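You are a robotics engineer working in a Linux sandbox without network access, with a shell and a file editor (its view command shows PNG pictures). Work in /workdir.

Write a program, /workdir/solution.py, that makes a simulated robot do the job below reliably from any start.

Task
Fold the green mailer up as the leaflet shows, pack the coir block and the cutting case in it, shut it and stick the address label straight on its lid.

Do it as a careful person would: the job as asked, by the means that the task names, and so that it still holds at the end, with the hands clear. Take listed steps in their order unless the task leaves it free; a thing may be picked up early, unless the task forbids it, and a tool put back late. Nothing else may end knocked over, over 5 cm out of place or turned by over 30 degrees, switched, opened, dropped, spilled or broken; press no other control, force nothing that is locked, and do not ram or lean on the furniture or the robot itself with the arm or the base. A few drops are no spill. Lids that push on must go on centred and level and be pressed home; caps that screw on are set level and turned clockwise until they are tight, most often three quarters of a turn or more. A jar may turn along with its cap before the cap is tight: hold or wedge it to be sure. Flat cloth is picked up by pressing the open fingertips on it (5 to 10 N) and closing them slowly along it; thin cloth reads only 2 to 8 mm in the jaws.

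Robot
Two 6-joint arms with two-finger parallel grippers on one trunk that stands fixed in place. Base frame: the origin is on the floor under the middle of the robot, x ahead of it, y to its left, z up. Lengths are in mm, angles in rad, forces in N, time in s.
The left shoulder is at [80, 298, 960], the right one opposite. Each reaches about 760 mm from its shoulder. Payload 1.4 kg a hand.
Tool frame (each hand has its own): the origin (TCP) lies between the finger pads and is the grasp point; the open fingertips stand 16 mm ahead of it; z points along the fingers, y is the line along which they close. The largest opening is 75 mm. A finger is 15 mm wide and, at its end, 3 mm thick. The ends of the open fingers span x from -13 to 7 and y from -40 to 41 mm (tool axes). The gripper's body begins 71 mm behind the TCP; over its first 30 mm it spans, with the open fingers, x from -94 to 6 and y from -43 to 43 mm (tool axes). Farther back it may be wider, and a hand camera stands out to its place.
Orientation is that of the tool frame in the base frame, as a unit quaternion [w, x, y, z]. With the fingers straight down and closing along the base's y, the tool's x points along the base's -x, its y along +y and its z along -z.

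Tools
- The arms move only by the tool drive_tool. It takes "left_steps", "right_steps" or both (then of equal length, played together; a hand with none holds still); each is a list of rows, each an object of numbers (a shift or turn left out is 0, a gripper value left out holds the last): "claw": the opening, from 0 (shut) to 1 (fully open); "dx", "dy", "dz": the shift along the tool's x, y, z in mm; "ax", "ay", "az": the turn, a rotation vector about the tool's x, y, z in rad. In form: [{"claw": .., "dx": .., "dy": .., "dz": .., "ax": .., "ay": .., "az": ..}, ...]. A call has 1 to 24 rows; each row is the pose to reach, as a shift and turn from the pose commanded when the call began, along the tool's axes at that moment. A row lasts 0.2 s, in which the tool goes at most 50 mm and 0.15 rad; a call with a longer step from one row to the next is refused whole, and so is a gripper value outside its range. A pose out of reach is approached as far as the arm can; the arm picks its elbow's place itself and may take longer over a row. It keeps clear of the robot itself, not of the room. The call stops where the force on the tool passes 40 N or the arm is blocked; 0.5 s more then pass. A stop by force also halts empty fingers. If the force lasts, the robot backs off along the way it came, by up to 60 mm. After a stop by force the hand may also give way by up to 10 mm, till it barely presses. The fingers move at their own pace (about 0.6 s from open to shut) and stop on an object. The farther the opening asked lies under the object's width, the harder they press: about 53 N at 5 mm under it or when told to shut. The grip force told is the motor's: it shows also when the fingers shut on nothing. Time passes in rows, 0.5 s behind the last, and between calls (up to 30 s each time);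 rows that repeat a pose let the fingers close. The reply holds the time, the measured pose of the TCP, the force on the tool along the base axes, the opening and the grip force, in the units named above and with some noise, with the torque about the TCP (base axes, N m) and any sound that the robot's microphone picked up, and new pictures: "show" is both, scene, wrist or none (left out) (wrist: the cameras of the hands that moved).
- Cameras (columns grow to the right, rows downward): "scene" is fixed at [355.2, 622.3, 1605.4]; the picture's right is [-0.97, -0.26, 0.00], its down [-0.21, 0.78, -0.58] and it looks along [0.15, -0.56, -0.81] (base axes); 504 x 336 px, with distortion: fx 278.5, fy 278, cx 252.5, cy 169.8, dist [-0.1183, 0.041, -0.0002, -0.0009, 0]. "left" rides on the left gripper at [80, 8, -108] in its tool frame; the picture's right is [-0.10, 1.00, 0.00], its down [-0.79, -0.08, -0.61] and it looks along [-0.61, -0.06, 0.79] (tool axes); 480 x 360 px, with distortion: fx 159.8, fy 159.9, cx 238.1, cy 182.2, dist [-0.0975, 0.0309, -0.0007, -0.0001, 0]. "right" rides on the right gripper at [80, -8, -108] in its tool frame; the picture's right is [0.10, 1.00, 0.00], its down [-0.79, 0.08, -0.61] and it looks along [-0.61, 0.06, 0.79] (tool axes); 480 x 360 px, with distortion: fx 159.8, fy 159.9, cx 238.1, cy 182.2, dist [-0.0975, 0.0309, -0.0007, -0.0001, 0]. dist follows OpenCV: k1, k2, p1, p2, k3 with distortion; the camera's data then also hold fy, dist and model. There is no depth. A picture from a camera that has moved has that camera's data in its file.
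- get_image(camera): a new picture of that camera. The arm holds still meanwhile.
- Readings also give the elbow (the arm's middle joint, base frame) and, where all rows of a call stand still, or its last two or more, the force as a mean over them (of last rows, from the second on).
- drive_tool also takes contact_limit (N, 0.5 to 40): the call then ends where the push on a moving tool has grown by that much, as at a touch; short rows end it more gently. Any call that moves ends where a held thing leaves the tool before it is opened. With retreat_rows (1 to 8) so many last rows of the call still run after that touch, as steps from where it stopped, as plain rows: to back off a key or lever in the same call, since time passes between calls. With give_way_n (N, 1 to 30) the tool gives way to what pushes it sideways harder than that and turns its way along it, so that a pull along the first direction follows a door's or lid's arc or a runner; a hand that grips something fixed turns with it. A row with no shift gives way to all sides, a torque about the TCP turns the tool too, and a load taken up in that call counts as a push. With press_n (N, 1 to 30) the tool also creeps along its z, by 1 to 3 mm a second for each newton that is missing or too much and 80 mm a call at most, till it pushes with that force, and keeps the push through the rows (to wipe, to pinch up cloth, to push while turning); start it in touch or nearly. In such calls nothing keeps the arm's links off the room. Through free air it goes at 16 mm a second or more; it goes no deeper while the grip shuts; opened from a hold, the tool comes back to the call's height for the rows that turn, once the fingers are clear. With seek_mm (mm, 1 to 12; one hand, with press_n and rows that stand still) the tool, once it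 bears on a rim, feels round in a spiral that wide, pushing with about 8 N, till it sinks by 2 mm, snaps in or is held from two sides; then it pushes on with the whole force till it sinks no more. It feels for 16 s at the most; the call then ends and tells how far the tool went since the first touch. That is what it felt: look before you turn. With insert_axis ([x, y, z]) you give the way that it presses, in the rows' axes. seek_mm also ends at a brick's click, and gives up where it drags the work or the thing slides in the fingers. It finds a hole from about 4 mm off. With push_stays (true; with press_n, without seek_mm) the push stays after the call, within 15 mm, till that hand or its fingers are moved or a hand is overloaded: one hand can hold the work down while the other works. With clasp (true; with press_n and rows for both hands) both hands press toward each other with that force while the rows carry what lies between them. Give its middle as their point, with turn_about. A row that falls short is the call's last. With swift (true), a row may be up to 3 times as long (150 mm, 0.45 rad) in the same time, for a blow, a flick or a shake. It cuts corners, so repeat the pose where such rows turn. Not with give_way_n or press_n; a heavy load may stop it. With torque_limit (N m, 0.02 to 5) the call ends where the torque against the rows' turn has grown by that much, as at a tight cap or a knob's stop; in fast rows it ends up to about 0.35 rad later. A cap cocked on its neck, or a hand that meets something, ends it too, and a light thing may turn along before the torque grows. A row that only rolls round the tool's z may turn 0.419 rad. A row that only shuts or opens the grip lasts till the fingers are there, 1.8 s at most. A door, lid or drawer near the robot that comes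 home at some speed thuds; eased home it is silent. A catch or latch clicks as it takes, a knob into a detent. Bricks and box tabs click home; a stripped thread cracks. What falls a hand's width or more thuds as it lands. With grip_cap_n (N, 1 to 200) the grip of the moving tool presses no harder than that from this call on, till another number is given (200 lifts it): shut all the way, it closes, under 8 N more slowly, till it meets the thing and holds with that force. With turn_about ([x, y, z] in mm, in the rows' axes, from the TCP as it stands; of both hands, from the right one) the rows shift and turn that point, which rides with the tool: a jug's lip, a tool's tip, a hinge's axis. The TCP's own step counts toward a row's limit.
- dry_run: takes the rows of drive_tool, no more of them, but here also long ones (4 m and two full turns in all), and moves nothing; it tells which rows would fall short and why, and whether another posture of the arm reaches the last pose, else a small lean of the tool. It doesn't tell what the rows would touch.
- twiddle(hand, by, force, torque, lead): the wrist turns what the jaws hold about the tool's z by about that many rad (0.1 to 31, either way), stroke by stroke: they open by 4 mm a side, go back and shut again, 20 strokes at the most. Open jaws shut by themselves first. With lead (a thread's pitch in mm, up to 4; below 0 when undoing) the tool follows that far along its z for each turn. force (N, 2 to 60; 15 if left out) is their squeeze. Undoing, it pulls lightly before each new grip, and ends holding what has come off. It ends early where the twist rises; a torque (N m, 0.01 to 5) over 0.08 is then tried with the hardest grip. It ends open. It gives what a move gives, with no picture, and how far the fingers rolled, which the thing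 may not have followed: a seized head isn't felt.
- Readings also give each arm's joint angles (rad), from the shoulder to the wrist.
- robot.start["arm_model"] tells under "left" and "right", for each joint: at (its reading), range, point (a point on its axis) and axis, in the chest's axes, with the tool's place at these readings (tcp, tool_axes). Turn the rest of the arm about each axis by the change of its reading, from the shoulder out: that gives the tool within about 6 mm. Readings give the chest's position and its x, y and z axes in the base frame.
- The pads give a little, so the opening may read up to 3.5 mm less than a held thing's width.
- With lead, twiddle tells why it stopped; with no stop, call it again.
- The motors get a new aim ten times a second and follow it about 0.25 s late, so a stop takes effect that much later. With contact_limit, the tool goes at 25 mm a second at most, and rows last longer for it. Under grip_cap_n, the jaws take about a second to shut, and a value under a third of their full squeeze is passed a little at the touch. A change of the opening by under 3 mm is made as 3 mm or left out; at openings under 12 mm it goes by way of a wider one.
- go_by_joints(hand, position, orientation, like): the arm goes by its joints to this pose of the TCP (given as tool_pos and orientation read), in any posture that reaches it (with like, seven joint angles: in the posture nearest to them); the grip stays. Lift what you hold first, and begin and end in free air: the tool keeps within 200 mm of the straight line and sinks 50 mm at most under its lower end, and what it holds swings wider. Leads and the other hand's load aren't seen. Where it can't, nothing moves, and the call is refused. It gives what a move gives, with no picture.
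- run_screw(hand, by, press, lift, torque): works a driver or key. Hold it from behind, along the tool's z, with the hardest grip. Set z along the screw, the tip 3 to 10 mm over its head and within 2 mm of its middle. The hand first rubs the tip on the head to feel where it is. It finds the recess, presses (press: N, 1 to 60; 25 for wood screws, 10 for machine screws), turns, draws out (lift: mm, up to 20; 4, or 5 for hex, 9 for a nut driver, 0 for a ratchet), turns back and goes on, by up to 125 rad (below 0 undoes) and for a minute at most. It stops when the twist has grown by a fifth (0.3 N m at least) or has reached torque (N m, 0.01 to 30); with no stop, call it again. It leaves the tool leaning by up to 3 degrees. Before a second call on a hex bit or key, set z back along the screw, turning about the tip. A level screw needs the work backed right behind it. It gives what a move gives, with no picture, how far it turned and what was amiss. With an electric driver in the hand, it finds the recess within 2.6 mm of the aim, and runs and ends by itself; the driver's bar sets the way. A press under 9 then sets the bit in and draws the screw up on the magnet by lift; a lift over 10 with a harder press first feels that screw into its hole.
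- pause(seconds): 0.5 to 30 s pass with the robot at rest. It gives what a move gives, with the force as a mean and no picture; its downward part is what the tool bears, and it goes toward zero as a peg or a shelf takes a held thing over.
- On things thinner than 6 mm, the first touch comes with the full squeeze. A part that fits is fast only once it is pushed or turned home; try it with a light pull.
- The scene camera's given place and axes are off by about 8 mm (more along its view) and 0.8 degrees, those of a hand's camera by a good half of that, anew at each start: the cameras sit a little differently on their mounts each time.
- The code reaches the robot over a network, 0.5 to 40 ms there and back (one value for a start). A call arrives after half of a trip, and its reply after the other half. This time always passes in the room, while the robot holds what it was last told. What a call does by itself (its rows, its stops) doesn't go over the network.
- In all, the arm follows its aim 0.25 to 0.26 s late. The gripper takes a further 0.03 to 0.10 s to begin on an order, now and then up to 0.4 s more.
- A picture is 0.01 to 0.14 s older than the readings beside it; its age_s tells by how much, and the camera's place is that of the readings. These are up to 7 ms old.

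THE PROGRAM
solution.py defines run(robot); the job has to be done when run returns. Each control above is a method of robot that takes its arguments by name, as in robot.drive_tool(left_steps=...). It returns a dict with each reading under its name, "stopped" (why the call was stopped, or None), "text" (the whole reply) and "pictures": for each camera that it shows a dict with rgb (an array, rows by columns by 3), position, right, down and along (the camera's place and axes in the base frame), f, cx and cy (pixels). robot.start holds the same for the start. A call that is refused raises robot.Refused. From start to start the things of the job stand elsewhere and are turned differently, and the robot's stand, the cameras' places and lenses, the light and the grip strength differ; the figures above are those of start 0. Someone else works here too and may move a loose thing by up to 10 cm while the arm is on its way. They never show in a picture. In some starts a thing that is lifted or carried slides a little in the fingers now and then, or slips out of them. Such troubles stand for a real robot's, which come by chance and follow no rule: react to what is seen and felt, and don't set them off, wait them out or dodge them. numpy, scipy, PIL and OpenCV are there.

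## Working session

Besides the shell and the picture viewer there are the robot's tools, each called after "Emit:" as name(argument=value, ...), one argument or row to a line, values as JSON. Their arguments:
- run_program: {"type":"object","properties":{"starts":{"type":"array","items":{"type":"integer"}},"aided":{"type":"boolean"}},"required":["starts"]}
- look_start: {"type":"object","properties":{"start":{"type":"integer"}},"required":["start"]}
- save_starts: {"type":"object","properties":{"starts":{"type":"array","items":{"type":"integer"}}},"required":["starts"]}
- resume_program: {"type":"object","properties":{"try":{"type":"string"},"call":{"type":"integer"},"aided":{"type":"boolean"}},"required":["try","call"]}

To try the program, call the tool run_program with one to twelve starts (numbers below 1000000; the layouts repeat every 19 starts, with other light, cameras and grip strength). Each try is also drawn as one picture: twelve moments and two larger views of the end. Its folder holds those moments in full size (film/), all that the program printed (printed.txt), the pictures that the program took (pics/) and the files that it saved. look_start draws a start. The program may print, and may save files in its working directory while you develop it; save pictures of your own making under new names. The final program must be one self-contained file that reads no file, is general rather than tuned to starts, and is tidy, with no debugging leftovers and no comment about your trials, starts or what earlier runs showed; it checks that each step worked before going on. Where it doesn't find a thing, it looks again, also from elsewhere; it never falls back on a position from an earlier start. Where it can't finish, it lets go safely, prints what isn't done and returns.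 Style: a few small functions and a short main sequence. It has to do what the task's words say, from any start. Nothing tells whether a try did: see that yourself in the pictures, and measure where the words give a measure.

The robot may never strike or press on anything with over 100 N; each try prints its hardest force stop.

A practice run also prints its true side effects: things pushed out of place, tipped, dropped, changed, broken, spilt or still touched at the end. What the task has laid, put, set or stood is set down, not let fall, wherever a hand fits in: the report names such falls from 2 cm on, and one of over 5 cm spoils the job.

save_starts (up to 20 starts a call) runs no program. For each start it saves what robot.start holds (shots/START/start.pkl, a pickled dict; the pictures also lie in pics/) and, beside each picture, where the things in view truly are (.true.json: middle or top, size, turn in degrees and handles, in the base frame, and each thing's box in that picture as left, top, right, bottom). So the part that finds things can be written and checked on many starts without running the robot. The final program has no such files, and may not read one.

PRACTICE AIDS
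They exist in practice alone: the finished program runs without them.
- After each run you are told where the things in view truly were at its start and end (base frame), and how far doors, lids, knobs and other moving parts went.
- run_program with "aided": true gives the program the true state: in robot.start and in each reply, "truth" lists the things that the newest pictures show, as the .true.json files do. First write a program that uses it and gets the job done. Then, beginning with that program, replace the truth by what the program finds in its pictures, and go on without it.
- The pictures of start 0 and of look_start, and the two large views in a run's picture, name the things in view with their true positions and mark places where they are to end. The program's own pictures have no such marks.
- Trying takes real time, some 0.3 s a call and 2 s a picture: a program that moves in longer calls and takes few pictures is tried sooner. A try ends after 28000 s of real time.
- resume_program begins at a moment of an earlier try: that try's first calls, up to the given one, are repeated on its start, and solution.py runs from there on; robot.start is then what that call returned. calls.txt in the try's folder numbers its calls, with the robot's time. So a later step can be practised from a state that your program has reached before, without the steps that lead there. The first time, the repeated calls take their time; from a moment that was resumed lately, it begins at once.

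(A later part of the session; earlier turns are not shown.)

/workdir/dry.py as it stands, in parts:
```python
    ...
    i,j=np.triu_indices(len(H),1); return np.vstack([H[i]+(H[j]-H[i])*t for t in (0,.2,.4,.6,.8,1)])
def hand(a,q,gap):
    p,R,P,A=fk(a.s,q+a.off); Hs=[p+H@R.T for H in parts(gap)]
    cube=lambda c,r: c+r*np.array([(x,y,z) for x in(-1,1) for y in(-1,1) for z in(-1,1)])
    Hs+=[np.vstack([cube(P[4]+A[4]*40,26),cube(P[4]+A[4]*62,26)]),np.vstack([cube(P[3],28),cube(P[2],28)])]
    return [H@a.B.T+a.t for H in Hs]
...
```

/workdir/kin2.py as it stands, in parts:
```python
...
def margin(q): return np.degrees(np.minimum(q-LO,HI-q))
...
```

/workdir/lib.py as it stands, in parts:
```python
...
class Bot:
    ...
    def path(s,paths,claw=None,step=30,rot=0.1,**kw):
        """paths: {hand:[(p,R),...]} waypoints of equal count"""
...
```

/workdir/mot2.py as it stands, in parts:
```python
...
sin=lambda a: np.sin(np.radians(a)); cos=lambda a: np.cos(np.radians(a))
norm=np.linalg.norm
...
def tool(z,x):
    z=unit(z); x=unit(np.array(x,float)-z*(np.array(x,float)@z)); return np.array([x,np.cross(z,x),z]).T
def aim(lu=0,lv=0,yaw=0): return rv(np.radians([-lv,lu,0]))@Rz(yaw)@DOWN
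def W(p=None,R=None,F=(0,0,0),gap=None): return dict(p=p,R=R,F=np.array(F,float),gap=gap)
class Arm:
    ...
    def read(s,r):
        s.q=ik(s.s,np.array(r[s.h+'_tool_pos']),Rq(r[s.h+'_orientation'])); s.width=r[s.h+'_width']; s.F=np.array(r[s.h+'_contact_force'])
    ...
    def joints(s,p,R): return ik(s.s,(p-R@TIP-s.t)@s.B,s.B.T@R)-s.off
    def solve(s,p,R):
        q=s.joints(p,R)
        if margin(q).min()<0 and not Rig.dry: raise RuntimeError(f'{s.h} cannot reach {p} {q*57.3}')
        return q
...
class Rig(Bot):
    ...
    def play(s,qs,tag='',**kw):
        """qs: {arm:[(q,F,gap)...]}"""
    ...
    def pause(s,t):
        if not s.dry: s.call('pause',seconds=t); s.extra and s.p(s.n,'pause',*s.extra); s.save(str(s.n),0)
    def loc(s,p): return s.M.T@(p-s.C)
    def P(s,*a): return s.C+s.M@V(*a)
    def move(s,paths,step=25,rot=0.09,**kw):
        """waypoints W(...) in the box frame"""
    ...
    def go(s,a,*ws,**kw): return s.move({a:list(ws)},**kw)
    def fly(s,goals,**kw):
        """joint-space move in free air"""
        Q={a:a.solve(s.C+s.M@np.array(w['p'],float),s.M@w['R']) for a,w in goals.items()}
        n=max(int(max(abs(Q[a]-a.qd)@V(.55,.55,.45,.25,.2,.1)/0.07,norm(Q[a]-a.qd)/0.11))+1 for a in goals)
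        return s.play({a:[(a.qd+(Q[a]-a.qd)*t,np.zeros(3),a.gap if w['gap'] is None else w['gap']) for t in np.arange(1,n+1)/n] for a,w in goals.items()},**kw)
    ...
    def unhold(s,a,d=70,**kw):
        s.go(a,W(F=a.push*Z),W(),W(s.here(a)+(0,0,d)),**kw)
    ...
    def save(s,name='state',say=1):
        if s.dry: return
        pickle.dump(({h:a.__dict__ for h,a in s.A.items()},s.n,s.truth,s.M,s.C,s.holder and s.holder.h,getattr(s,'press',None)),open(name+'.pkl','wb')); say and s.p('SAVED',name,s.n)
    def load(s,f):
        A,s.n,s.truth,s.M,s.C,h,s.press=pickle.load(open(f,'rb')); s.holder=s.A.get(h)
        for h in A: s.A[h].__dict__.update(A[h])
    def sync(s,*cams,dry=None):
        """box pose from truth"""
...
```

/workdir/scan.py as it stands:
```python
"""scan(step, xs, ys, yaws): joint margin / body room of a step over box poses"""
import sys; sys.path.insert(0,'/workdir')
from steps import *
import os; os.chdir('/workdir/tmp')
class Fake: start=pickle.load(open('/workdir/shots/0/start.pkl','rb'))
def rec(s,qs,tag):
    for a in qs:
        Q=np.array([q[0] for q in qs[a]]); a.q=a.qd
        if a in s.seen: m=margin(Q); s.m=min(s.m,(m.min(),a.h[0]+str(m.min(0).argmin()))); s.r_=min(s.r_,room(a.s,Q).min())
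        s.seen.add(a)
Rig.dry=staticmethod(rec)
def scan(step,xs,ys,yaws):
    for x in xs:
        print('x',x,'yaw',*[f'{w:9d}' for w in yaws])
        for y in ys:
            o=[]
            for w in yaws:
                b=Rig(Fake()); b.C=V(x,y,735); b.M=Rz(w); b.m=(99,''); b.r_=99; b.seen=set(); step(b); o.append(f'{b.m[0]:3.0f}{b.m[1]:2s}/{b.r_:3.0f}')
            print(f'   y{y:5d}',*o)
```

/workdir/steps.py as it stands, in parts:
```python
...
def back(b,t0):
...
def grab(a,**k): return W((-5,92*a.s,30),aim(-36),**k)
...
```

```bash
cd /workdir
cat >> steps.py <<'E'
def pack(b,a,name,z,width,cap=10):
    t=b.truth[name]; p=b.loc(V(*t['centre'][:2],735)); yaw=t['yaw']-np.degrees(lg(b.M)[2])
    R=max((aim(0,0,yaw+k) for k in (0,180)),key=lambda R: margin(a.joints(b.P(*p),b.M@R)).min())
    b.fly({a:W(p+Z*100,R,gap=75)}); b.go(a,W(p+Z*30),W(p+Z*4),step=15,tag='over',show='wrist')
    b.go(a,W(gap=0),W(),W(),W(),W(),tag='shut',grip_cap_n=cap); b.go(a,W(p+Z*85),tag='up',show='wrist')
    Q=aim(0,0,-90*a.s); b.go(a,W((1,60,85),Q),W((1,0,85)),tag='above',show='wrist')
    b.go(a,W((1,0,z+14)),W((1,0,z+4)),W(F=-Z*2),step=12,tag='down',show='wrist')
    b.go(a,W(gap=width+6),W(),tag='open',grip_cap_n=200); b.go(a,W((1,0,110)),tag='out',show='wrist')
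E
cat > solution.py <<'E'
import sys
sys.path.insert(0,'/workdir')
from steps import *
def run(robot):
    b=Rig(robot); b.load('/workdir/runs/057_start0/s11.pkl'); L,R=b.L,b.R
    b.ang=dict(front=88,back=90,**{s+k:90 for s in 'LR' for k in('outer','top','inner','fear','bear')}); b.skip=()
    b.back(L,110); b.go(L,W((-60,200,130),aim(-20,0,-45)))
    b.C=V(440,170,735); b.M=Rz(0); b.go(R,grab(R),step=12,tag='carry',show='wrist'); b.sync('right','left')
    b.go(R,W(gap=36),W()); b.back(R,100); b.go(R,W((-80,-230,130),aim(-20,0,0)))
    b.truth.update({'coir block':dict(centre=(461,426),yaw=-86),'cutting case':dict(centre=(566,416),yaw=76)})
    pack(b,L,'coir block',3,50); pack(b,L,'cutting case',20,48); b.save('s12')
E
./dry.py
```

```text
         gap   90 | l [-56  91 104] low 36 mar 27(j2) near 6 fin+/Ltop
         gap   91 | l [-60 200 130] low 123 mar 29(j2)
carry    gap   73 | r [ -5 -92  30] low 62 mar 61(j4) near -6 fin+/Router
         gap   73 | r [ -5 -92  30] low 62 mar 62(j4) near 4 fin-/Router
         gap   51 | r [-64 -92 111] low 62 mar 54(j3) near 13 fin+/flap
         gap   63 | r [ -80 -230  130] low 153 mar 49(j3)
         gap  132 | l [ 21 256 100] low 177 mar 30(j3)
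over     gap  332 | l [ 21 256   4] low 81 mar 33(j3)
shut     gap  332 | l [ 21 256   4] low 81 mar 44(j5)
up       gap  332 | l [ 21 256  85] low 101 mar 33(j3)
above    gap   36 | l [ 1  0 85] low 162 mar -60(j5) near 3 plate/lid
down     gap   38 | l [1 0 7] low 84 mar 38(j3) near 6 plate/Rwing
open     gap   44 | l [1 0 7] low 84 mar 49(j3) near -2 fin+/Rwing
out      gap   33 | l [  1   0 110] low 105 mar 31(j3) near -2 fin+/Rwing
         gap   36 | l [126 246 100] low 177 mar 9(j5) near -12 plate/flap
over     gap  124 | l [126 246   4] low 81 mar 9(j5) near 9 fin-/Lwing
shut     gap  128 | l [126 246   4] low 81 mar 9(j5) near 13 fin-/Lwing
up       gap  125 | l [126 246  85] low 101 mar 9(j5)
above    gap   36 | l [ 1  0 85] low 162 mar 13(j5) near -13 plate/flap
down     gap   37 | l [ 1  0 24] low 101 mar 38(j3) near 6 plate/Rwing
open     gap   39 | l [ 1  0 24] low 101 mar 47(j3) near -1 fin+/lid
out      gap   33 | l [  1   0 110] low 123 mar 31(j3) near -1 fin+/flap
```

```bash
cd /workdir && python3 - <<'E'
s=open('steps.py').read()
a=s.index("    Q=aim(0,0,-90*a.s)")
s=s[:a]+"""    Q=aim(-2,0,-90*a.s); b.fly({a:W((-25,240,88),Q)}); b.go(a,W((-10,100,85)),W((-2,0,85)),tag='above',show='wrist')
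    b.go(a,W((-2,0,z+14)),W((-2,0,z+4)),W(F=-Z*2),step=12,tag='down',show='wrist')
    b.go(a,W(gap=width+4),W(),tag='open',grip_cap_n=200); b.go(a,W((-4,0,z+25)),W((-25,0,80)),W((-40,200,110)),tag='out',show='wrist')
"""
open('steps.py','w').write(s)
E
sed -i 's/W((-80,-230,130),aim(-20,0,0))/W((-80,-280,140),aim(-20,0,0))/' solution.py; ./dry.py | tail -17
```

```text
over     gap  382 | l [ 21 256   4] low 81 mar 33(j3)
shut     gap  382 | l [ 21 256   4] low 81 mar 44(j5)
up       gap  382 | l [ 21 256  85] low 101 mar 33(j3)
         gap  135 | l [-25 240  88] low 162 mar 21(j5)
above    gap   50 | l [-2  0 85] low 160 mar 25(j5) near 11 plate/Rwing
down     gap   51 | l [-2  0  7] low 82 mar 41(j3) near 11 plate/lid
open     gap   57 | l [-2  0  7] low 82 mar 53(j3) near 2 fin-/front
out      gap   51 | l [-40 200 110] low 103 mar 27(j5) near 5 tip-/front
         gap  124 | l [126 246 100] low 177 mar 9(j5) near 12 fin+/flap
over     gap  140 | l [126 246   4] low 81 mar 9(j5) near 9 fin-/Lwing
shut     gap  144 | l [126 246   4] low 81 mar 9(j5) near 13 fin-/Lwing
up       gap  141 | l [126 246  85] low 101 mar 9(j5)
         gap  136 | l [-25 240  88] low 163 mar 10(j5)
above    gap   50 | l [-2  0 85] low 160 mar 25(j5) near 11 plate/Rwing
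down     gap   52 | l [-2  0 24] low 99 mar 41(j3) near 11 plate/Rwing
open     gap   57 | l [-2  0 24] low 99 mar 50(j3) near 5 fin+/lid
out      gap   50 | l [-40 200 110] low 120 mar 27(j5) near 7 fin+/lid
```

Emit:
resume_program(
  try="057_start0",
  call=154,
  aided=true,
)

```text
start 0: the program crashed; ended at 342 s after 16 calls; force stops 1, the hardest at 40 N; side effects: swap coir is still touched; swap box front is still touched; swap box lid is still touched; swap box flap is still touched; picture: runs/058_start0/film.png
truly, at the start (base frame, mm): green mailer middle [463.0, 121.0, 736.0], turned -82.0 degrees; coir block middle [461.0, 426.0, 743.0], turned -86.0 degrees; green mailer inside top [467.0, 121.0, 738.0], turned -82.0 degrees; cutting case middle [566.0, 416.0, 743.0], turned 76.0 degrees; address label middle [530.0, -239.0, 810.0], turned -115.0 degrees; green mailer right front ear middle [399.0, -3.0, 736.0], turned to -0.0 degrees (shut 90.0, open 0.0); green mailer front wall middle [383.0, 110.0, 736.0], turned to 0.0 degrees (shut 90.0, open 0.0); green mailer right outer wall middle [480.0, -3.0, 736.0], turned to -0.0 degrees (shut 90.0, open 0.0); green mailer left front ear middle [369.0, 224.0, 736.0], turned to -0.0 degrees (shut 90.0, open 0.0); green mailer right wall top middle [484.0, -36.0, 736.0], turned to -0.0 degrees (shut 90.0, open 0.0); green mailer right inner wall middle [488.0, -68.0, 736.0], turned to -0.0 degrees (shut 90.0, open 0.0); green mailer left wall top middle [442.0, 278.0, 736.0], turned to -0.0 degrees (shut 90.0, open 0.0); green mailer left inner wall middle [438.0, 310.0, 736.0], turned to -0.0 degrees (shut 90.0, open 0.0); green mailer left outer wall middle [446.0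, 245.0, 736.0], turned to -0.0 degrees (shut 90.0, open 0.0); green mailer right back ear middle [557.0, 18.0, 736.0], turned to 0.0 degrees (shut 90.0, open 0.0); green mailer left back ear middle [527.0, 245.0, 736.0], turned to 0.0 degrees (shut 90.0, open 0.0)
truly, at the end (base frame, mm): green mailer middle [437.0, 188.0, 736.0], turned -81.0 degrees; coir block middle [447.0, 162.0, 748.0], turned 90.0 degrees; green mailer inside top [441.0, 189.0, 738.0], turned -81.0 degrees; cutting case middle [566.0, 416.0, 743.0], turned 76.0 degrees; address label middle [530.0, -239.0, 810.0], turned -115.0 degrees; green mailer back wall middle [488.0, 196.0, 766.0], turned to 89.4 degrees (shut 90.0, open 0.0); green mailer front wall middle [385.0, 180.0, 766.0], turned to 88.7 degrees (shut 90.0, open 0.0); green mailer right inner wall middle [451.0, 100.0, 768.0], turned to 99.0 degrees (shut 90.0, open 0.0); green mailer right outer wall middle [452.0, 93.0, 766.0], turned to 89.6 degrees (shut 90.0, open 0.0); green mailer right wall top middle [451.0, 96.0, 796.0], turned to 80.2 degrees (shut 90.0, open 0.0); green mailer lid middle [491.0, 196.0, 845.0], turned to -2.5 degrees (shut 90.0, open 0.0); green mailer left inner wall middle [423.0, 276.0, 767.0], turned to 91.1 degrees (shut 90.0, open 0.0); green mailer left outer wall middle [422.0, 283.0, 766.0], turned to 89.5 degrees (shut 90.0, open 0.0); green mailer left wall top middle [423.0, 280.0, 796.0], turned to 88.2 degrees (shut 90.0, open 0.0); green mailer right lid wing middle [508.0, 92.0, 846.0], turned to -1.1 degrees (shut 90.0, open 0.0); green mailer left lid wing middle [475.0, 301.0, 846.0], turned to 1.2 degrees (shut 90.0, open 0.0)
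truly, parts that move: green mailer right front ear turns from 90 (shut) to 0 (open) degrees: -0 at the start, -0 to 89.7 on the way, 89.4 at the end; green mailer front wall turns from 90 (shut) to 0 (open) degrees: 0 at the start, 0 to 89.1 on the way, 88.7 at the end; green mailer right outer wall turns from 90 (shut) to 0 (open) degrees: -0 at the start, -0 to 90.3 on the way, 89.6 at the end; green mailer left front ear turns from 90 (shut) to 0 (open) degrees: -0 at the start, -0 to 90 on the way, 89.4 at the end; green mailer right wall top turns from 90 (shut) to 0 (open) degrees: -0 at the start, -0 to 81.8 on the way, 80.2 at the end; green mailer right inner wall turns from 90 (shut) to 0 (open) degrees: -0 at the start, -0 to 99.4 on the way, 99 at the end; green mailer left wall top turns from 90 (shut) to 0 (open) degrees: -0 at the start, -0 to 89 on the way, 88.2 at the end; green mailer left inner wall turns from 90 (shut) to 0 (open) degrees: -0 at the start, -0 to 111 on the way, 91.1 at the end
Traceback (most recent call last):
  File "solution.py", line 11, in run
    pack(b,L,'coir block',3,50); pack(b,L,'cutting case',20,48); b.save('s12')
    ~~~~^^^^^^^^^^^^^^^^^^^^^^^
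  File "/workdir/steps.py", line 122, in pack
    b.go(a,W((-2,0,z+14)),W((-2,0,z+4)),W(F=-Z*2),step=12,tag='down',show='wrist')
    ~~~~^^^^^^^^^^^^^^^^^^^^^^^^^^^^^^^^^^^^^^^^^^^^^^^^^^^^^^^^^^^^^^^^^^^^^^^^^^
  File "/workdir/mot2.py", line 105, in go
    def go(s,a,*ws,**kw): return s.move({a:list(ws)},**kw)
                                 ~~~~~~^^^^^^^^^^^^^^^^^^^
  File "/workdir/mot2.py", line 104, in move
    return s.play(qs,**kw)
           ~~~~~~^^^^^^^^^
  File "/workdir/mot2.py", line 71, in play
    if 'held thing left' not in r['stopped']: raise RuntimeError(r['stopped'])
                                              ^^^^^^^^^^^^^^^^^^^^^^^^^^^^^^^^
RuntimeError: stopped in row 8 (left hand): the force on the tool passed its limit at 40 N (the readings are from after the stop); the commanded pose is now the measured one
```

```bash
cd /workdir && ./ll | sed -E 's/[RL](front ear|back ear|outer|inner|wall top):[0-9]* //g'; ./sheet.py last left 4 0.62
```

```text
/workdir/runs/058_start0
157 carry r [-5 -92 30] d [-3 -3 -2] f [-0.1 0.2 0.2] w 8.6
 front:89 back:90 | box [440 165 737] 0.0 tilt 0
158 pic right front:89 back:90 | box [440 165 737] 0.0 tilt 0
159 pic left front:89 back:90 | box [440 165 737] 0.0 tilt 0
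sync [440.4 165. 735. ] 0.0
164 over l [21 261 4] d [-3 4 -1] f [0.5 -0.6 -0.1] w 74.6
 back:90 front:89 | box [440 165 736] 0.0 tilt 0
165 shut l [21 261 4] d [-4 3 -3] f [0. -0.5 1.2] w 49.8
166 up l [21 261 85] d [-4 2 -2] f [0.5 -0.5 0.7] w 49.8
 back:90 front:89 | box [440 165 736] 0.0 tilt 0
169 above l [-2 0 85] d [-3 2 -4] f [-0.1 -0.4 1.4] w 49.8
 front:89 back:90 | box [440 165 736] 0.0 tilt 0
170 down l [-2 0 7] d [8 -2 -2] f [-1.7 0.1 0.4] w 49.8 the left forearm leant on something, up to 11 N stops so far: 1, the hardest at 40 N stopped in row 8 (left hand): the force on the tool passed its limit at 40
 back:89 front:89 | box [437 188 736] 9.0 tilt 0
/workdir/runs/058_start0 6
```

View /workdir/tmp/c.png

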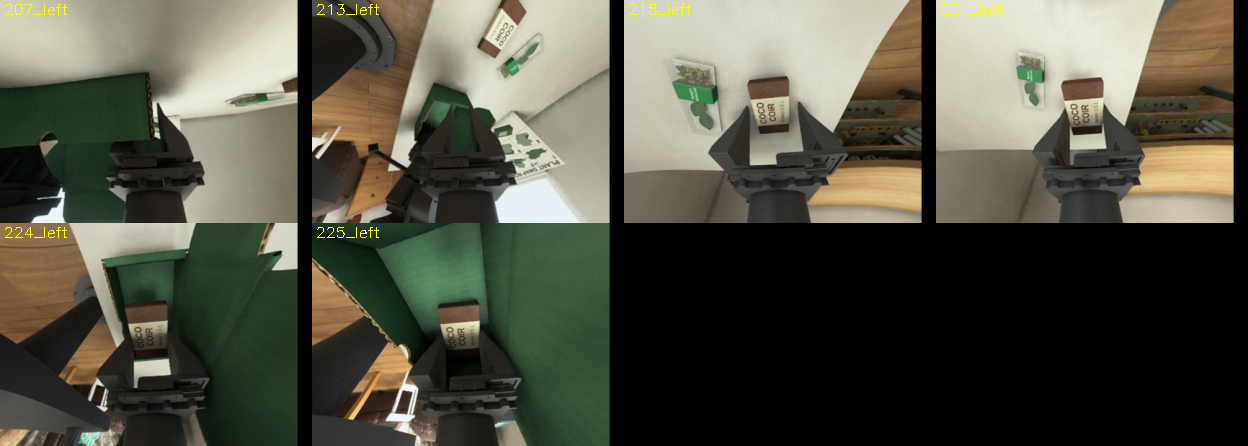

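```bash
cd /workdir && ls runs/058_start0/film; python3 -c "
import cv2,glob,numpy as np
fs=sorted(glob.glob('runs/058_start0/film/*'))
ims=[cv2.imread(f) for f in fs]; print([i.shape for i in ims][-4:])
sel=[i for i in ims if i.shape==ims[0].shape][-5:]
o=[cv2.resize(i[60:280,180:420],None,fx=2.6,fy=2.6,interpolation=cv2.INTER_CUBIC) for i in (sel[0],sel[-1])]
cv2.imwrite('tmp/c.png',np.hstack(o))"
```

```text
00_293s.png
01_293s.png
02_309s.png
03_309s.png
04_309s.png
05_309s.png
06_325s.png
07_325s.png
08_325s.png
09_325s.png
10_342s.png
11_342s.png
[(400, 640, 3), (400, 640, 3), (400, 640, 3), (400, 640, 3)]
```

View /workdir/tmp/c.png

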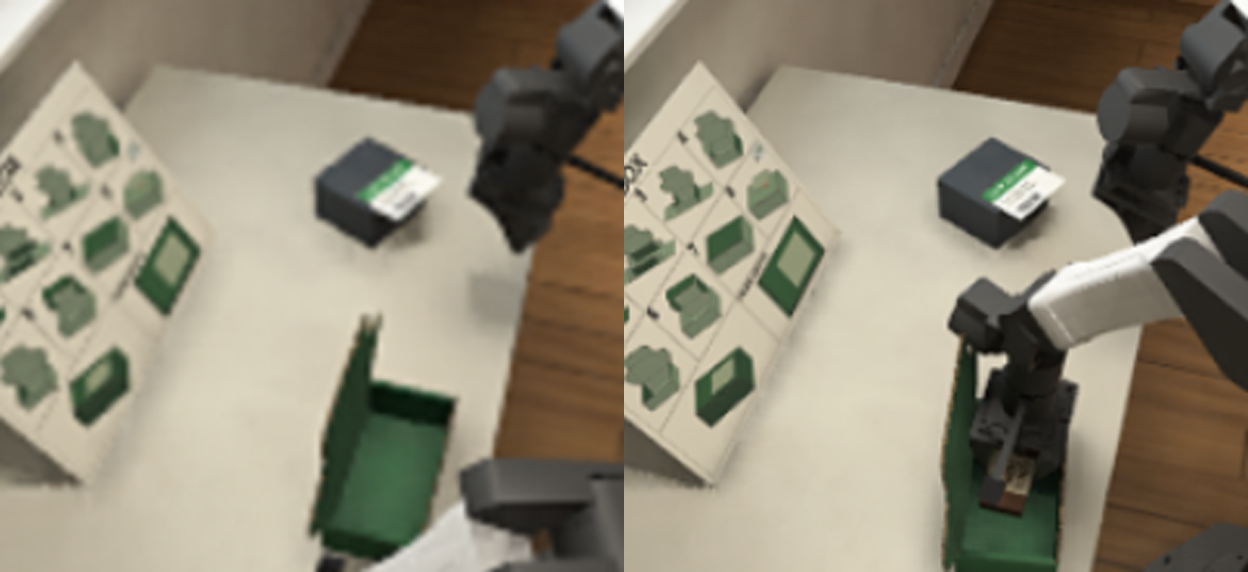

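```bash
cd /workdir
sed -i 's/cube(P\[4\]+A\[4\]\*40,26),cube(P\[4\]+A\[4\]\*62,26)/ring(P[4]+A[4]*25,A[4]),ring(P[4]-A[4]*98,A[4])/' dry.py
sed -i 's/^def hand(a,q,gap):/def ring(c,n):\n    e=unit(np.cross(n,(.3,.5,.8))); f=np.cross(n,e); return np.array([c+32*(e*cos(t)+f*sin(t)) for t in range(0,360,45)])\ndef hand(a,q,gap):/' dry.py
python3 - <<'E'
s=open('steps.py').read()
a=s.index("def pack")
s=s[:a]+'''def carry(b,a,w,C,yaw,**k):
    C0=b.C; y0=np.degrees(lg(b.M)[2]); qs=[]
    for t in np.linspace(0,1,int(max(abs(yaw-y0)/4,norm(V(*C,735)-C0)/12))+2)[1:]:
        b.C=C0+(V(*C,735)-C0)*t; b.M=Rz(y0+(yaw-y0)*t); qs.append((a.solve(b.P(*w['p']),b.M@w['R']),b.M@w['F'],a.gap))
    ang=b.ang; b.ang=None; b.play({a:qs},**k); b.ang=ang
def pack(b,a,name,z,width,cap=10):
    t=b.truth[name]; p=b.loc(V(*t['centre'][:2],735)); yaw=t['yaw']-np.degrees(lg(b.M)[2])
    R=max((aim(0,0,yaw+k) for k in (0,180)),key=lambda R: margin(a.joints(b.P(*p),b.M@R)).min())
    b.fly({a:W(p+Z*100,R,gap=75)}); b.go(a,W(p+Z*30),W(p+Z*4),step=15,tag='over',show='wrist')
    b.go(a,W(gap=0),W(),W(),W(),W(),tag='shut',grip_cap_n=cap); b.go(a,W(p+Z*45),tag='up',show='wrist')
    Q=aim(-2,0,90); b.fly({a:W((-130,0,45),Q)}); b.go(a,W((-100,0,80)),W((-2,0,80)),tag='above',show='wrist')
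    b.go(a,W((-2,0,z+14)),W((-2,0,z+4)),W(F=-Z*2),step=12,tag='down',show='wrist')
    b.go(a,W(gap=width+4),W(),tag='open',grip_cap_n=200); b.go(a,W((-4,0,z+25)),W((-8,0,80)),W((-120,0,100)),tag='out',show='wrist')
def wingtool(s,lean): return tool((0,-s*sin(lean),-cos(lean)),Z)
def edge(a,out=0,lean=68,**k):
    R=wingtool(a.s,lean); return W(V(51.5,62*a.s,116)-R[:,2]*out,R,**k)
def crease(H,e0,R,t,r=36,F=0,gap=None,back=7):
    e,n=e0*cos(t)-X*sin(t),-X*cos(t)-e0*sin(t); B=V(*H)+e*r-n*np.interp(t,(0,90),(4,2))
    gap=(50 if t<90 else H[0]-B[0]+1.5+back) if gap is None else gap
    return W(B+X*gap/2,R,F=n*F*(t<125)+e0*0,gap=gap)
def fold(b,a,H,e0,R,M,r,name):
    w=lambda t,m=0,**k: crease(H,e0,R,t,r,m*M/r*1000,**k)
    far=w(-18); far['p']=far['p']-R[:,2]*50; b.fly({a:far}); b.go(a,w(-18),tag=name,show='wrist')
    b.go(a,w(0,1),w(20,1),w(45,.8),step=8,tag='c45',show='wrist')
    b.go(a,w(70,.8),w(90,.8),w(110,.8),w(130),step=8,tag='c130',show='wrist')
    b.go(a,w(145,back=5),w(160,back=3),w(172,back=1),W(V(*H)-e0*r-X*2,gap=0),W(),step=8,tag='flat',show='wrist',grip_cap_n=25)
'''
open('steps.py','w').write(s)
E
cat > solution.py <<'E'
import sys
sys.path.insert(0,'/workdir')
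from steps import *
def run(robot):
    b=Rig(robot); b.load('/workdir/runs/057_start0/s11.pkl'); L,R=b.L,b.R
    b.ang=dict(front=88,back=90,**{s+k:90 for s in 'LR' for k in('outer','top','inner','fear','bear')}); b.skip=()
    b.sync('left'); b.go(L,grab(L),W(gap=0),W(),tag='grab')
    b.go(R,W(gap=36),W()); b.back(R,100); b.go(R,W((-80,-280,140),aim(-20,0,20)))
    carry(b,L,grab(L),(440,170),-105,tag='carry',show='wrist'); b.sync('left')
    b.go(L,W(gap=36),W()); b.back(L,100)
    b.truth.update({'coir block':dict(centre=(461,426),yaw=-86),'cutting case':dict(centre=(566,416),yaw=76)})
    pack(b,L,'coir block',3,50); pack(b,L,'cutting case',20,48); b.save('s12')
    b.fly({L:W((-250,-80,160),aim(-10,0,90))})
    b.fly({R:edge(R,100,55,gap=40)}); b.go(R,edge(R,0,55),tag='edge')
    carry(b,R,edge(R,0,55),(440,170),10,tag='carry',show='wrist')
E
./dry.py
```

```text
grab     gap   41 | l [-5 92 30] low 49 mar 41(j2) near -5 fin+/Louter
         gap   41 | r [ -8 -86  30] low 62 mar 60(j4) near -5 fin-/Rtop
         gap   41 | r [-67 -88 111] low 62 mar 57(j3) near 6 fin-/Router
         gap   62 | r [ -80 -280  140] low 151 mar 49(j2)
carry    gap  150 | l [-5 92 30] low 62 mar 25(j5)
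         gap  160 | l [-5 92 30] low 62 mar 25(j5) near 4 fin+/Louter
         gap  160 | l [-64  92 111] low 62 mar 0(j3) near 13 fin-/flap
         gap  214 | l [-253  -46  100] low 144 mar 1(j3)
over     gap  314 | l [-253  -46    4] low 81 mar 33(j3)
shut     gap  361 | l [-253  -46    4] low 81 mar 44(j5)
up       gap  341 | l [-253  -46   45] low 102 mar 40(j3)
         gap  235 | l [-130    0   45] low 120 mar 36(j3)
above    gap  156 | l [-2  0 80] low 138 mar 32(j3) near 11 plate/Lwing
down     gap  157 | l [-2  0  7] low 82 mar 35(j3) near 11 plate/Lwing
open     gap  157 | l [-2  0  7] low 82 mar 45(j3) near 2 fin+/front
out      gap  158 | l [-120    0  100] low 103 mar 26(j3) near 6 fin-/Lwing
         gap  142 | l [-270   58  100] low 176 mar 9(j5)
over     gap  155 | l [-270   58    4] low 81 mar 9(j5)
shut     gap  157 | l [-270   58    4] low 81 mar 9(j5)
up       gap  155 | l [-270   58   45] low 102 mar 9(j5)
         gap  160 | l [-130    0   45] low 120 mar 15(j5)
above    gap  156 | l [-2  0 80] low 138 mar 32(j3) near 11 plate/Lwing
down     gap  157 | l [-2  0 24] low 99 mar 35(j3) near 11 plate/Lwing
open     gap  157 | l [-2  0 24] low 99 mar 42(j3) near 5 fin-/lid
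out      gap  160 | l [-120    0  100] low 120 mar 26(j3) near 7 fin-/lid
         gap  250 | l [-250  -80  160] low 182 mar 10(j3)
         gap   89 | r [  51 -144  173] low 137 mar 2(j3) BODY 11 near 12 tip-/flap
edge     gap   99 | r [ 52 -62 116] low 80 mar 11(j3) BODY 13 near 5 plate/Rwing
carry    gap  142 | r [ 51 -62 116] low 80 mar -62(j5)
```

```bash
cd /workdir && sed -i 's/def wingtool(s,lean): return tool((0,-s\*sin(lean),-cos(lean)),Z)/def wingtool(s,lean): return tool((0,-s*sin(lean),-cos(lean)),-Z)/; s/V(51.5,62\*a.s,116)/V(51.5,62*a.s,113)/' steps.py && cat >> steps.py <<'E'
def wing(b,a,lean=68): fold(b,a,(51.5,85*a.s,113),Y*a.s,wingtool(a.s,lean),.2,36,'wing')
def flap(b,a): fold(b,a,(51.5,20*a.s,160.2),Z,aim(0,25*a.s,-90*a.s),.3,40,'flap')
def tilted(w,t,**k):
    Q=Ry(-t); H=V(51.5,0,60.8); return W(H+Q@(w['p']-H),Q@w['R'],**k)
def lower(b,top=58,lean=68):
    w=lambda a,t,out=0,**k: tilted(W(V(51.5,49*a.s,113)-wingtool(a.s,lean)[:,2]*out,wingtool(a.s,lean)),t,**k)
    b.move({a:[w(a,t,F=-Z*3) for t in np.linspace(0,top,5)] for a in(b.L,b.R)},step=10,tag='lower',show='wrist'); b.pause(5)
    b.move({a:[w(a,top-10),W(gap=20),w(a,top-10,45,gap=36),w(a,top-15,110)] for a in(b.L,b.R)},step=10,tag='loose',show='both')
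E
cat > tmp/s3.py <<'E'
import sys; sys.path.insert(0,'/workdir')
from scan import *
def prime(b,*arms):
    for a in arms: b.seen.add(a)
for name,f in (('wingL',lambda b: wing(b,b.L)),('wingR',lambda b: wing(b,b.R)),('flapL',lambda b: flap(b,b.L)),('flapR',lambda b: flap(b,b.R)),('lower',lambda b:(b.fly({a:edge(a) for a in (b.L,b.R)}),lower(b)))):
    print(name); scan(f,(420,460),(100,170),(-15,0,15,30))
E
python3 tmp/s3.py
```

```text
wingL
x 420 yaw       -15         0        15        30
   y  100 -41l3/ 99  -1l3/ 99  20l4/ 99  22l4/ 99
   y  170 -53l3/ 99 -25l3/ 99   2l5/ 99  20l4/ 99
x 460 yaw       -15         0        15        30
   y  100 -50l3/ 99 -12l3/ 99  20l4/ 99  23l4/ 99
   y  170 -62l3/ 99 -34l3/ 99   7l5/ 99  20l4/ 99
wingR
x 420 yaw       -15         0        15        30
   y  100  34r4/ 99  23r4/ 99  -5r2/ 99 -56r2/ 99
   y  170  42r4/ 99  28r4/ 99  -7r2/ 99 -62r2/ 99
x 460 yaw       -15         0        15        30
   y  100  33r4/ 99  23r4/ 99 -24r2/ 99 -78r2/ 99
   y  170  40r4/ 99  27r4/ 99 -26r2/ 99 -85r2/ 99
flapL
x 420 yaw       -15         0        15        30
   y  100 -15l3/ 99   0l3/ 99  15l3/ 99  26l3/ 99
   y  170 -12l3/ 99  -0l3/ 99  13l3/ 99  23l3/ 99
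x 460 yaw       -15         0        15        30
   y  100 -23l2/ 99 -12l2/ 99   3l3/ 99  19l3/ 99
   y  170 -22l3/ 99 -13l3/ 99   2l3/ 99  17l3/ 99
flapR
x 420 yaw       -15         0        15        30
   y  100 -16r2/ 99 -30r2/ 99 -45r2/ 99 -60r2/ 99
   y  170 -34r2/ 99 -50r2/ 99 -67r2/ 99 -83r2/ 99
x 460 yaw       -15         0        15        30
   y  100 -30r2/ 99 -46r2/ 99 -62r2/ 99 -77r2/ 99
   y  170 -49r2/ 99 -66r2/ 99 -83r2/ 99 -100r2/ 72
lower
x 420 yaw       -15         0        15        30
   y  100 -61l5/ 91 -36l5/ 99  -9l3/ 91 -26l3/ 51
   y  170 -62l5/ 91 -61l5/ 99 -35l5/ 91 -31r2/ 51
x 460 yaw       -15         0        15        30
   y  100 -62l5/ 99 -28l5/ 99   1l3/ 99 -44r2/ 81
   y  170 -61l5/ 99 -59l5/ 99 -18l5/ 99 -51r2/ 81
```

```bash
cd /workdir
python3 - <<'E'
s=open('steps.py').read()
a=s.index("def wing(b,a")
s=s[:a]+'''def wing(b,a,lean=68): fold(b,a,(51.5,85*a.s,108),Y*a.s,wingtool(a.s,lean),.2,33,'wing')
def tilted(w,t,**k):
    Q=Ry(-t); H=V(51.5,0,60.8); return W(H+Q@(w['p']-H),Q@w['R'],**k)
def held(a,t,lean,out=0,**k): return tilted(W(V(49.5,52*a.s,108)-wingtool(a.s,lean)[:,2]*out,wingtool(a.s,lean)),t,**k)
def onlid(t,f,r,v,lean,off=4,F=0,**k):
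    """fingertip on the flap (r>0) or on the lid (r<0)"""
    d=lambda t: V(-sin(t),0,cos(t)); psi=t+f*(r>0); n=d(psi+90)
    return W(V(51.5,v,60.8)+99.4*d(t)+r*d(psi)-n*off,aim(-lean,-20,75),F=n*F,**k)
def shut(b,lean):
    L,R=b.L,b.R; v=-30
    b.go(L,*[held(L,t,lean,F=-Z*5) for t in (0,15,30,45)],step=10,tag='lid45',show='both')
    b.fly({R:onlid(45,0,44,v,10,off=50,gap=0)}); b.go(R,onlid(45,0,44,v,10,off=6),tag='flap',show='wrist')
    b.go(R,onlid(45,10,44,v,10,F=6),onlid(45,30,44,v,12,F=6),onlid(45,55,42,v,15,F=5),step=8,tag='f55',show='wrist')
    b.go(R,onlid(45,80,40,v,25,F=5),onlid(45,100,36,v,35,F=5),onlid(45,113,32,v,38,F=5),step=8,tag='f113',show='wrist')
    b.move({L:[held(L,t,lean,F=-Z*5) for t in (55,66)],R:[onlid(t,113,30,v,40,F=5) for t in (55,66)]},step=8,tag='lid66',show='wrist')
    b.go(R,onlid(66,100,25,v,40,off=14),W((-65,v,125),aim(-25,-20,75)),W((-20,v,125)),onlid(66,0,-20,v,20,F=1),step=12,tag='top',show='wrist')
    b.go(L,held(L,66,lean,gap=14),held(L,66,lean,45,gap=24),held(L,60,lean,100),step=10,tag='out',show='wrist')
    b.go(R,*[onlid(t,0,-20,v,20,F=3) for t in (75,83,90)],step=8,tag='lid90',show='wrist')
    b.go(R,onlid(90,0,-20,v,20,F=9),tag='press',show='wrist'); b.pause(3); b.unhold(R,80,tag='off',show='both')
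'''
open('steps.py','w').write(s)
E
cat > tmp/s3.py <<'E'
import sys; sys.path.insert(0,'/workdir')
from scan import *
for name,f in (('wingL',lambda b: wing(b,b.L,70)),('wingR',lambda b: wing(b,b.R,55)),('shut',lambda b:(b.fly({b.L:held(b.L,0,70)}),shut(b,70)))):
    print(name); scan(f,(420,460),(0,60),(-15,0,15,30))
E
python3 tmp/s3.py
```

```text
wingL
x 420 yaw       -15         0        15        30
   y    0 -24l3/ 99  18l4/ 99  22l4/ 99  25l2/ 99
   y   60 -34l3/ 99   8l5/ 99  18l4/ 99  25l4/ 99
x 460 yaw       -15         0        15        30
   y    0 -30l3/ 99  18l4/ 99  22l4/ 99  33l4/ 99
   y   60 -44l3/ 99   2l3/ 99  19l4/ 99  26l4/ 99
wingR
x 420 yaw       -15         0        15        30
   y    0  37r4/ 99  33r4/ 99  -6r3/ 99 -38r2/ 99
   y   60  41r4/ 99  35r4/ 99  -4r2/ 99 -42r2/ 99
x 460 yaw       -15         0        15        30
   y    0  37r4/ 99  28r3/ 99 -21r2/ 99 -59r2/ 99
   y   60  41r4/ 99  35r4/ 99 -22r2/ 99 -63r2/ 99
shut
x 420 yaw       -15         0        15        30
   y    0 -40l5/ 58  -6l3/ 87 -30l3/ 46 -54l3/ -0
   y   60 -60l5/ 58 -14l5/ 87 -31l3/ 46 -75l3/ -0
x 460 yaw       -15         0        15        30
   y    0 -37l5/ 97   4l3/ 99 -17l3/ 83 -35l3/ 27
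   y   60 -62l5/ 97  -5l5/ 99 -18l3/ 83 -45l3/ 27
```

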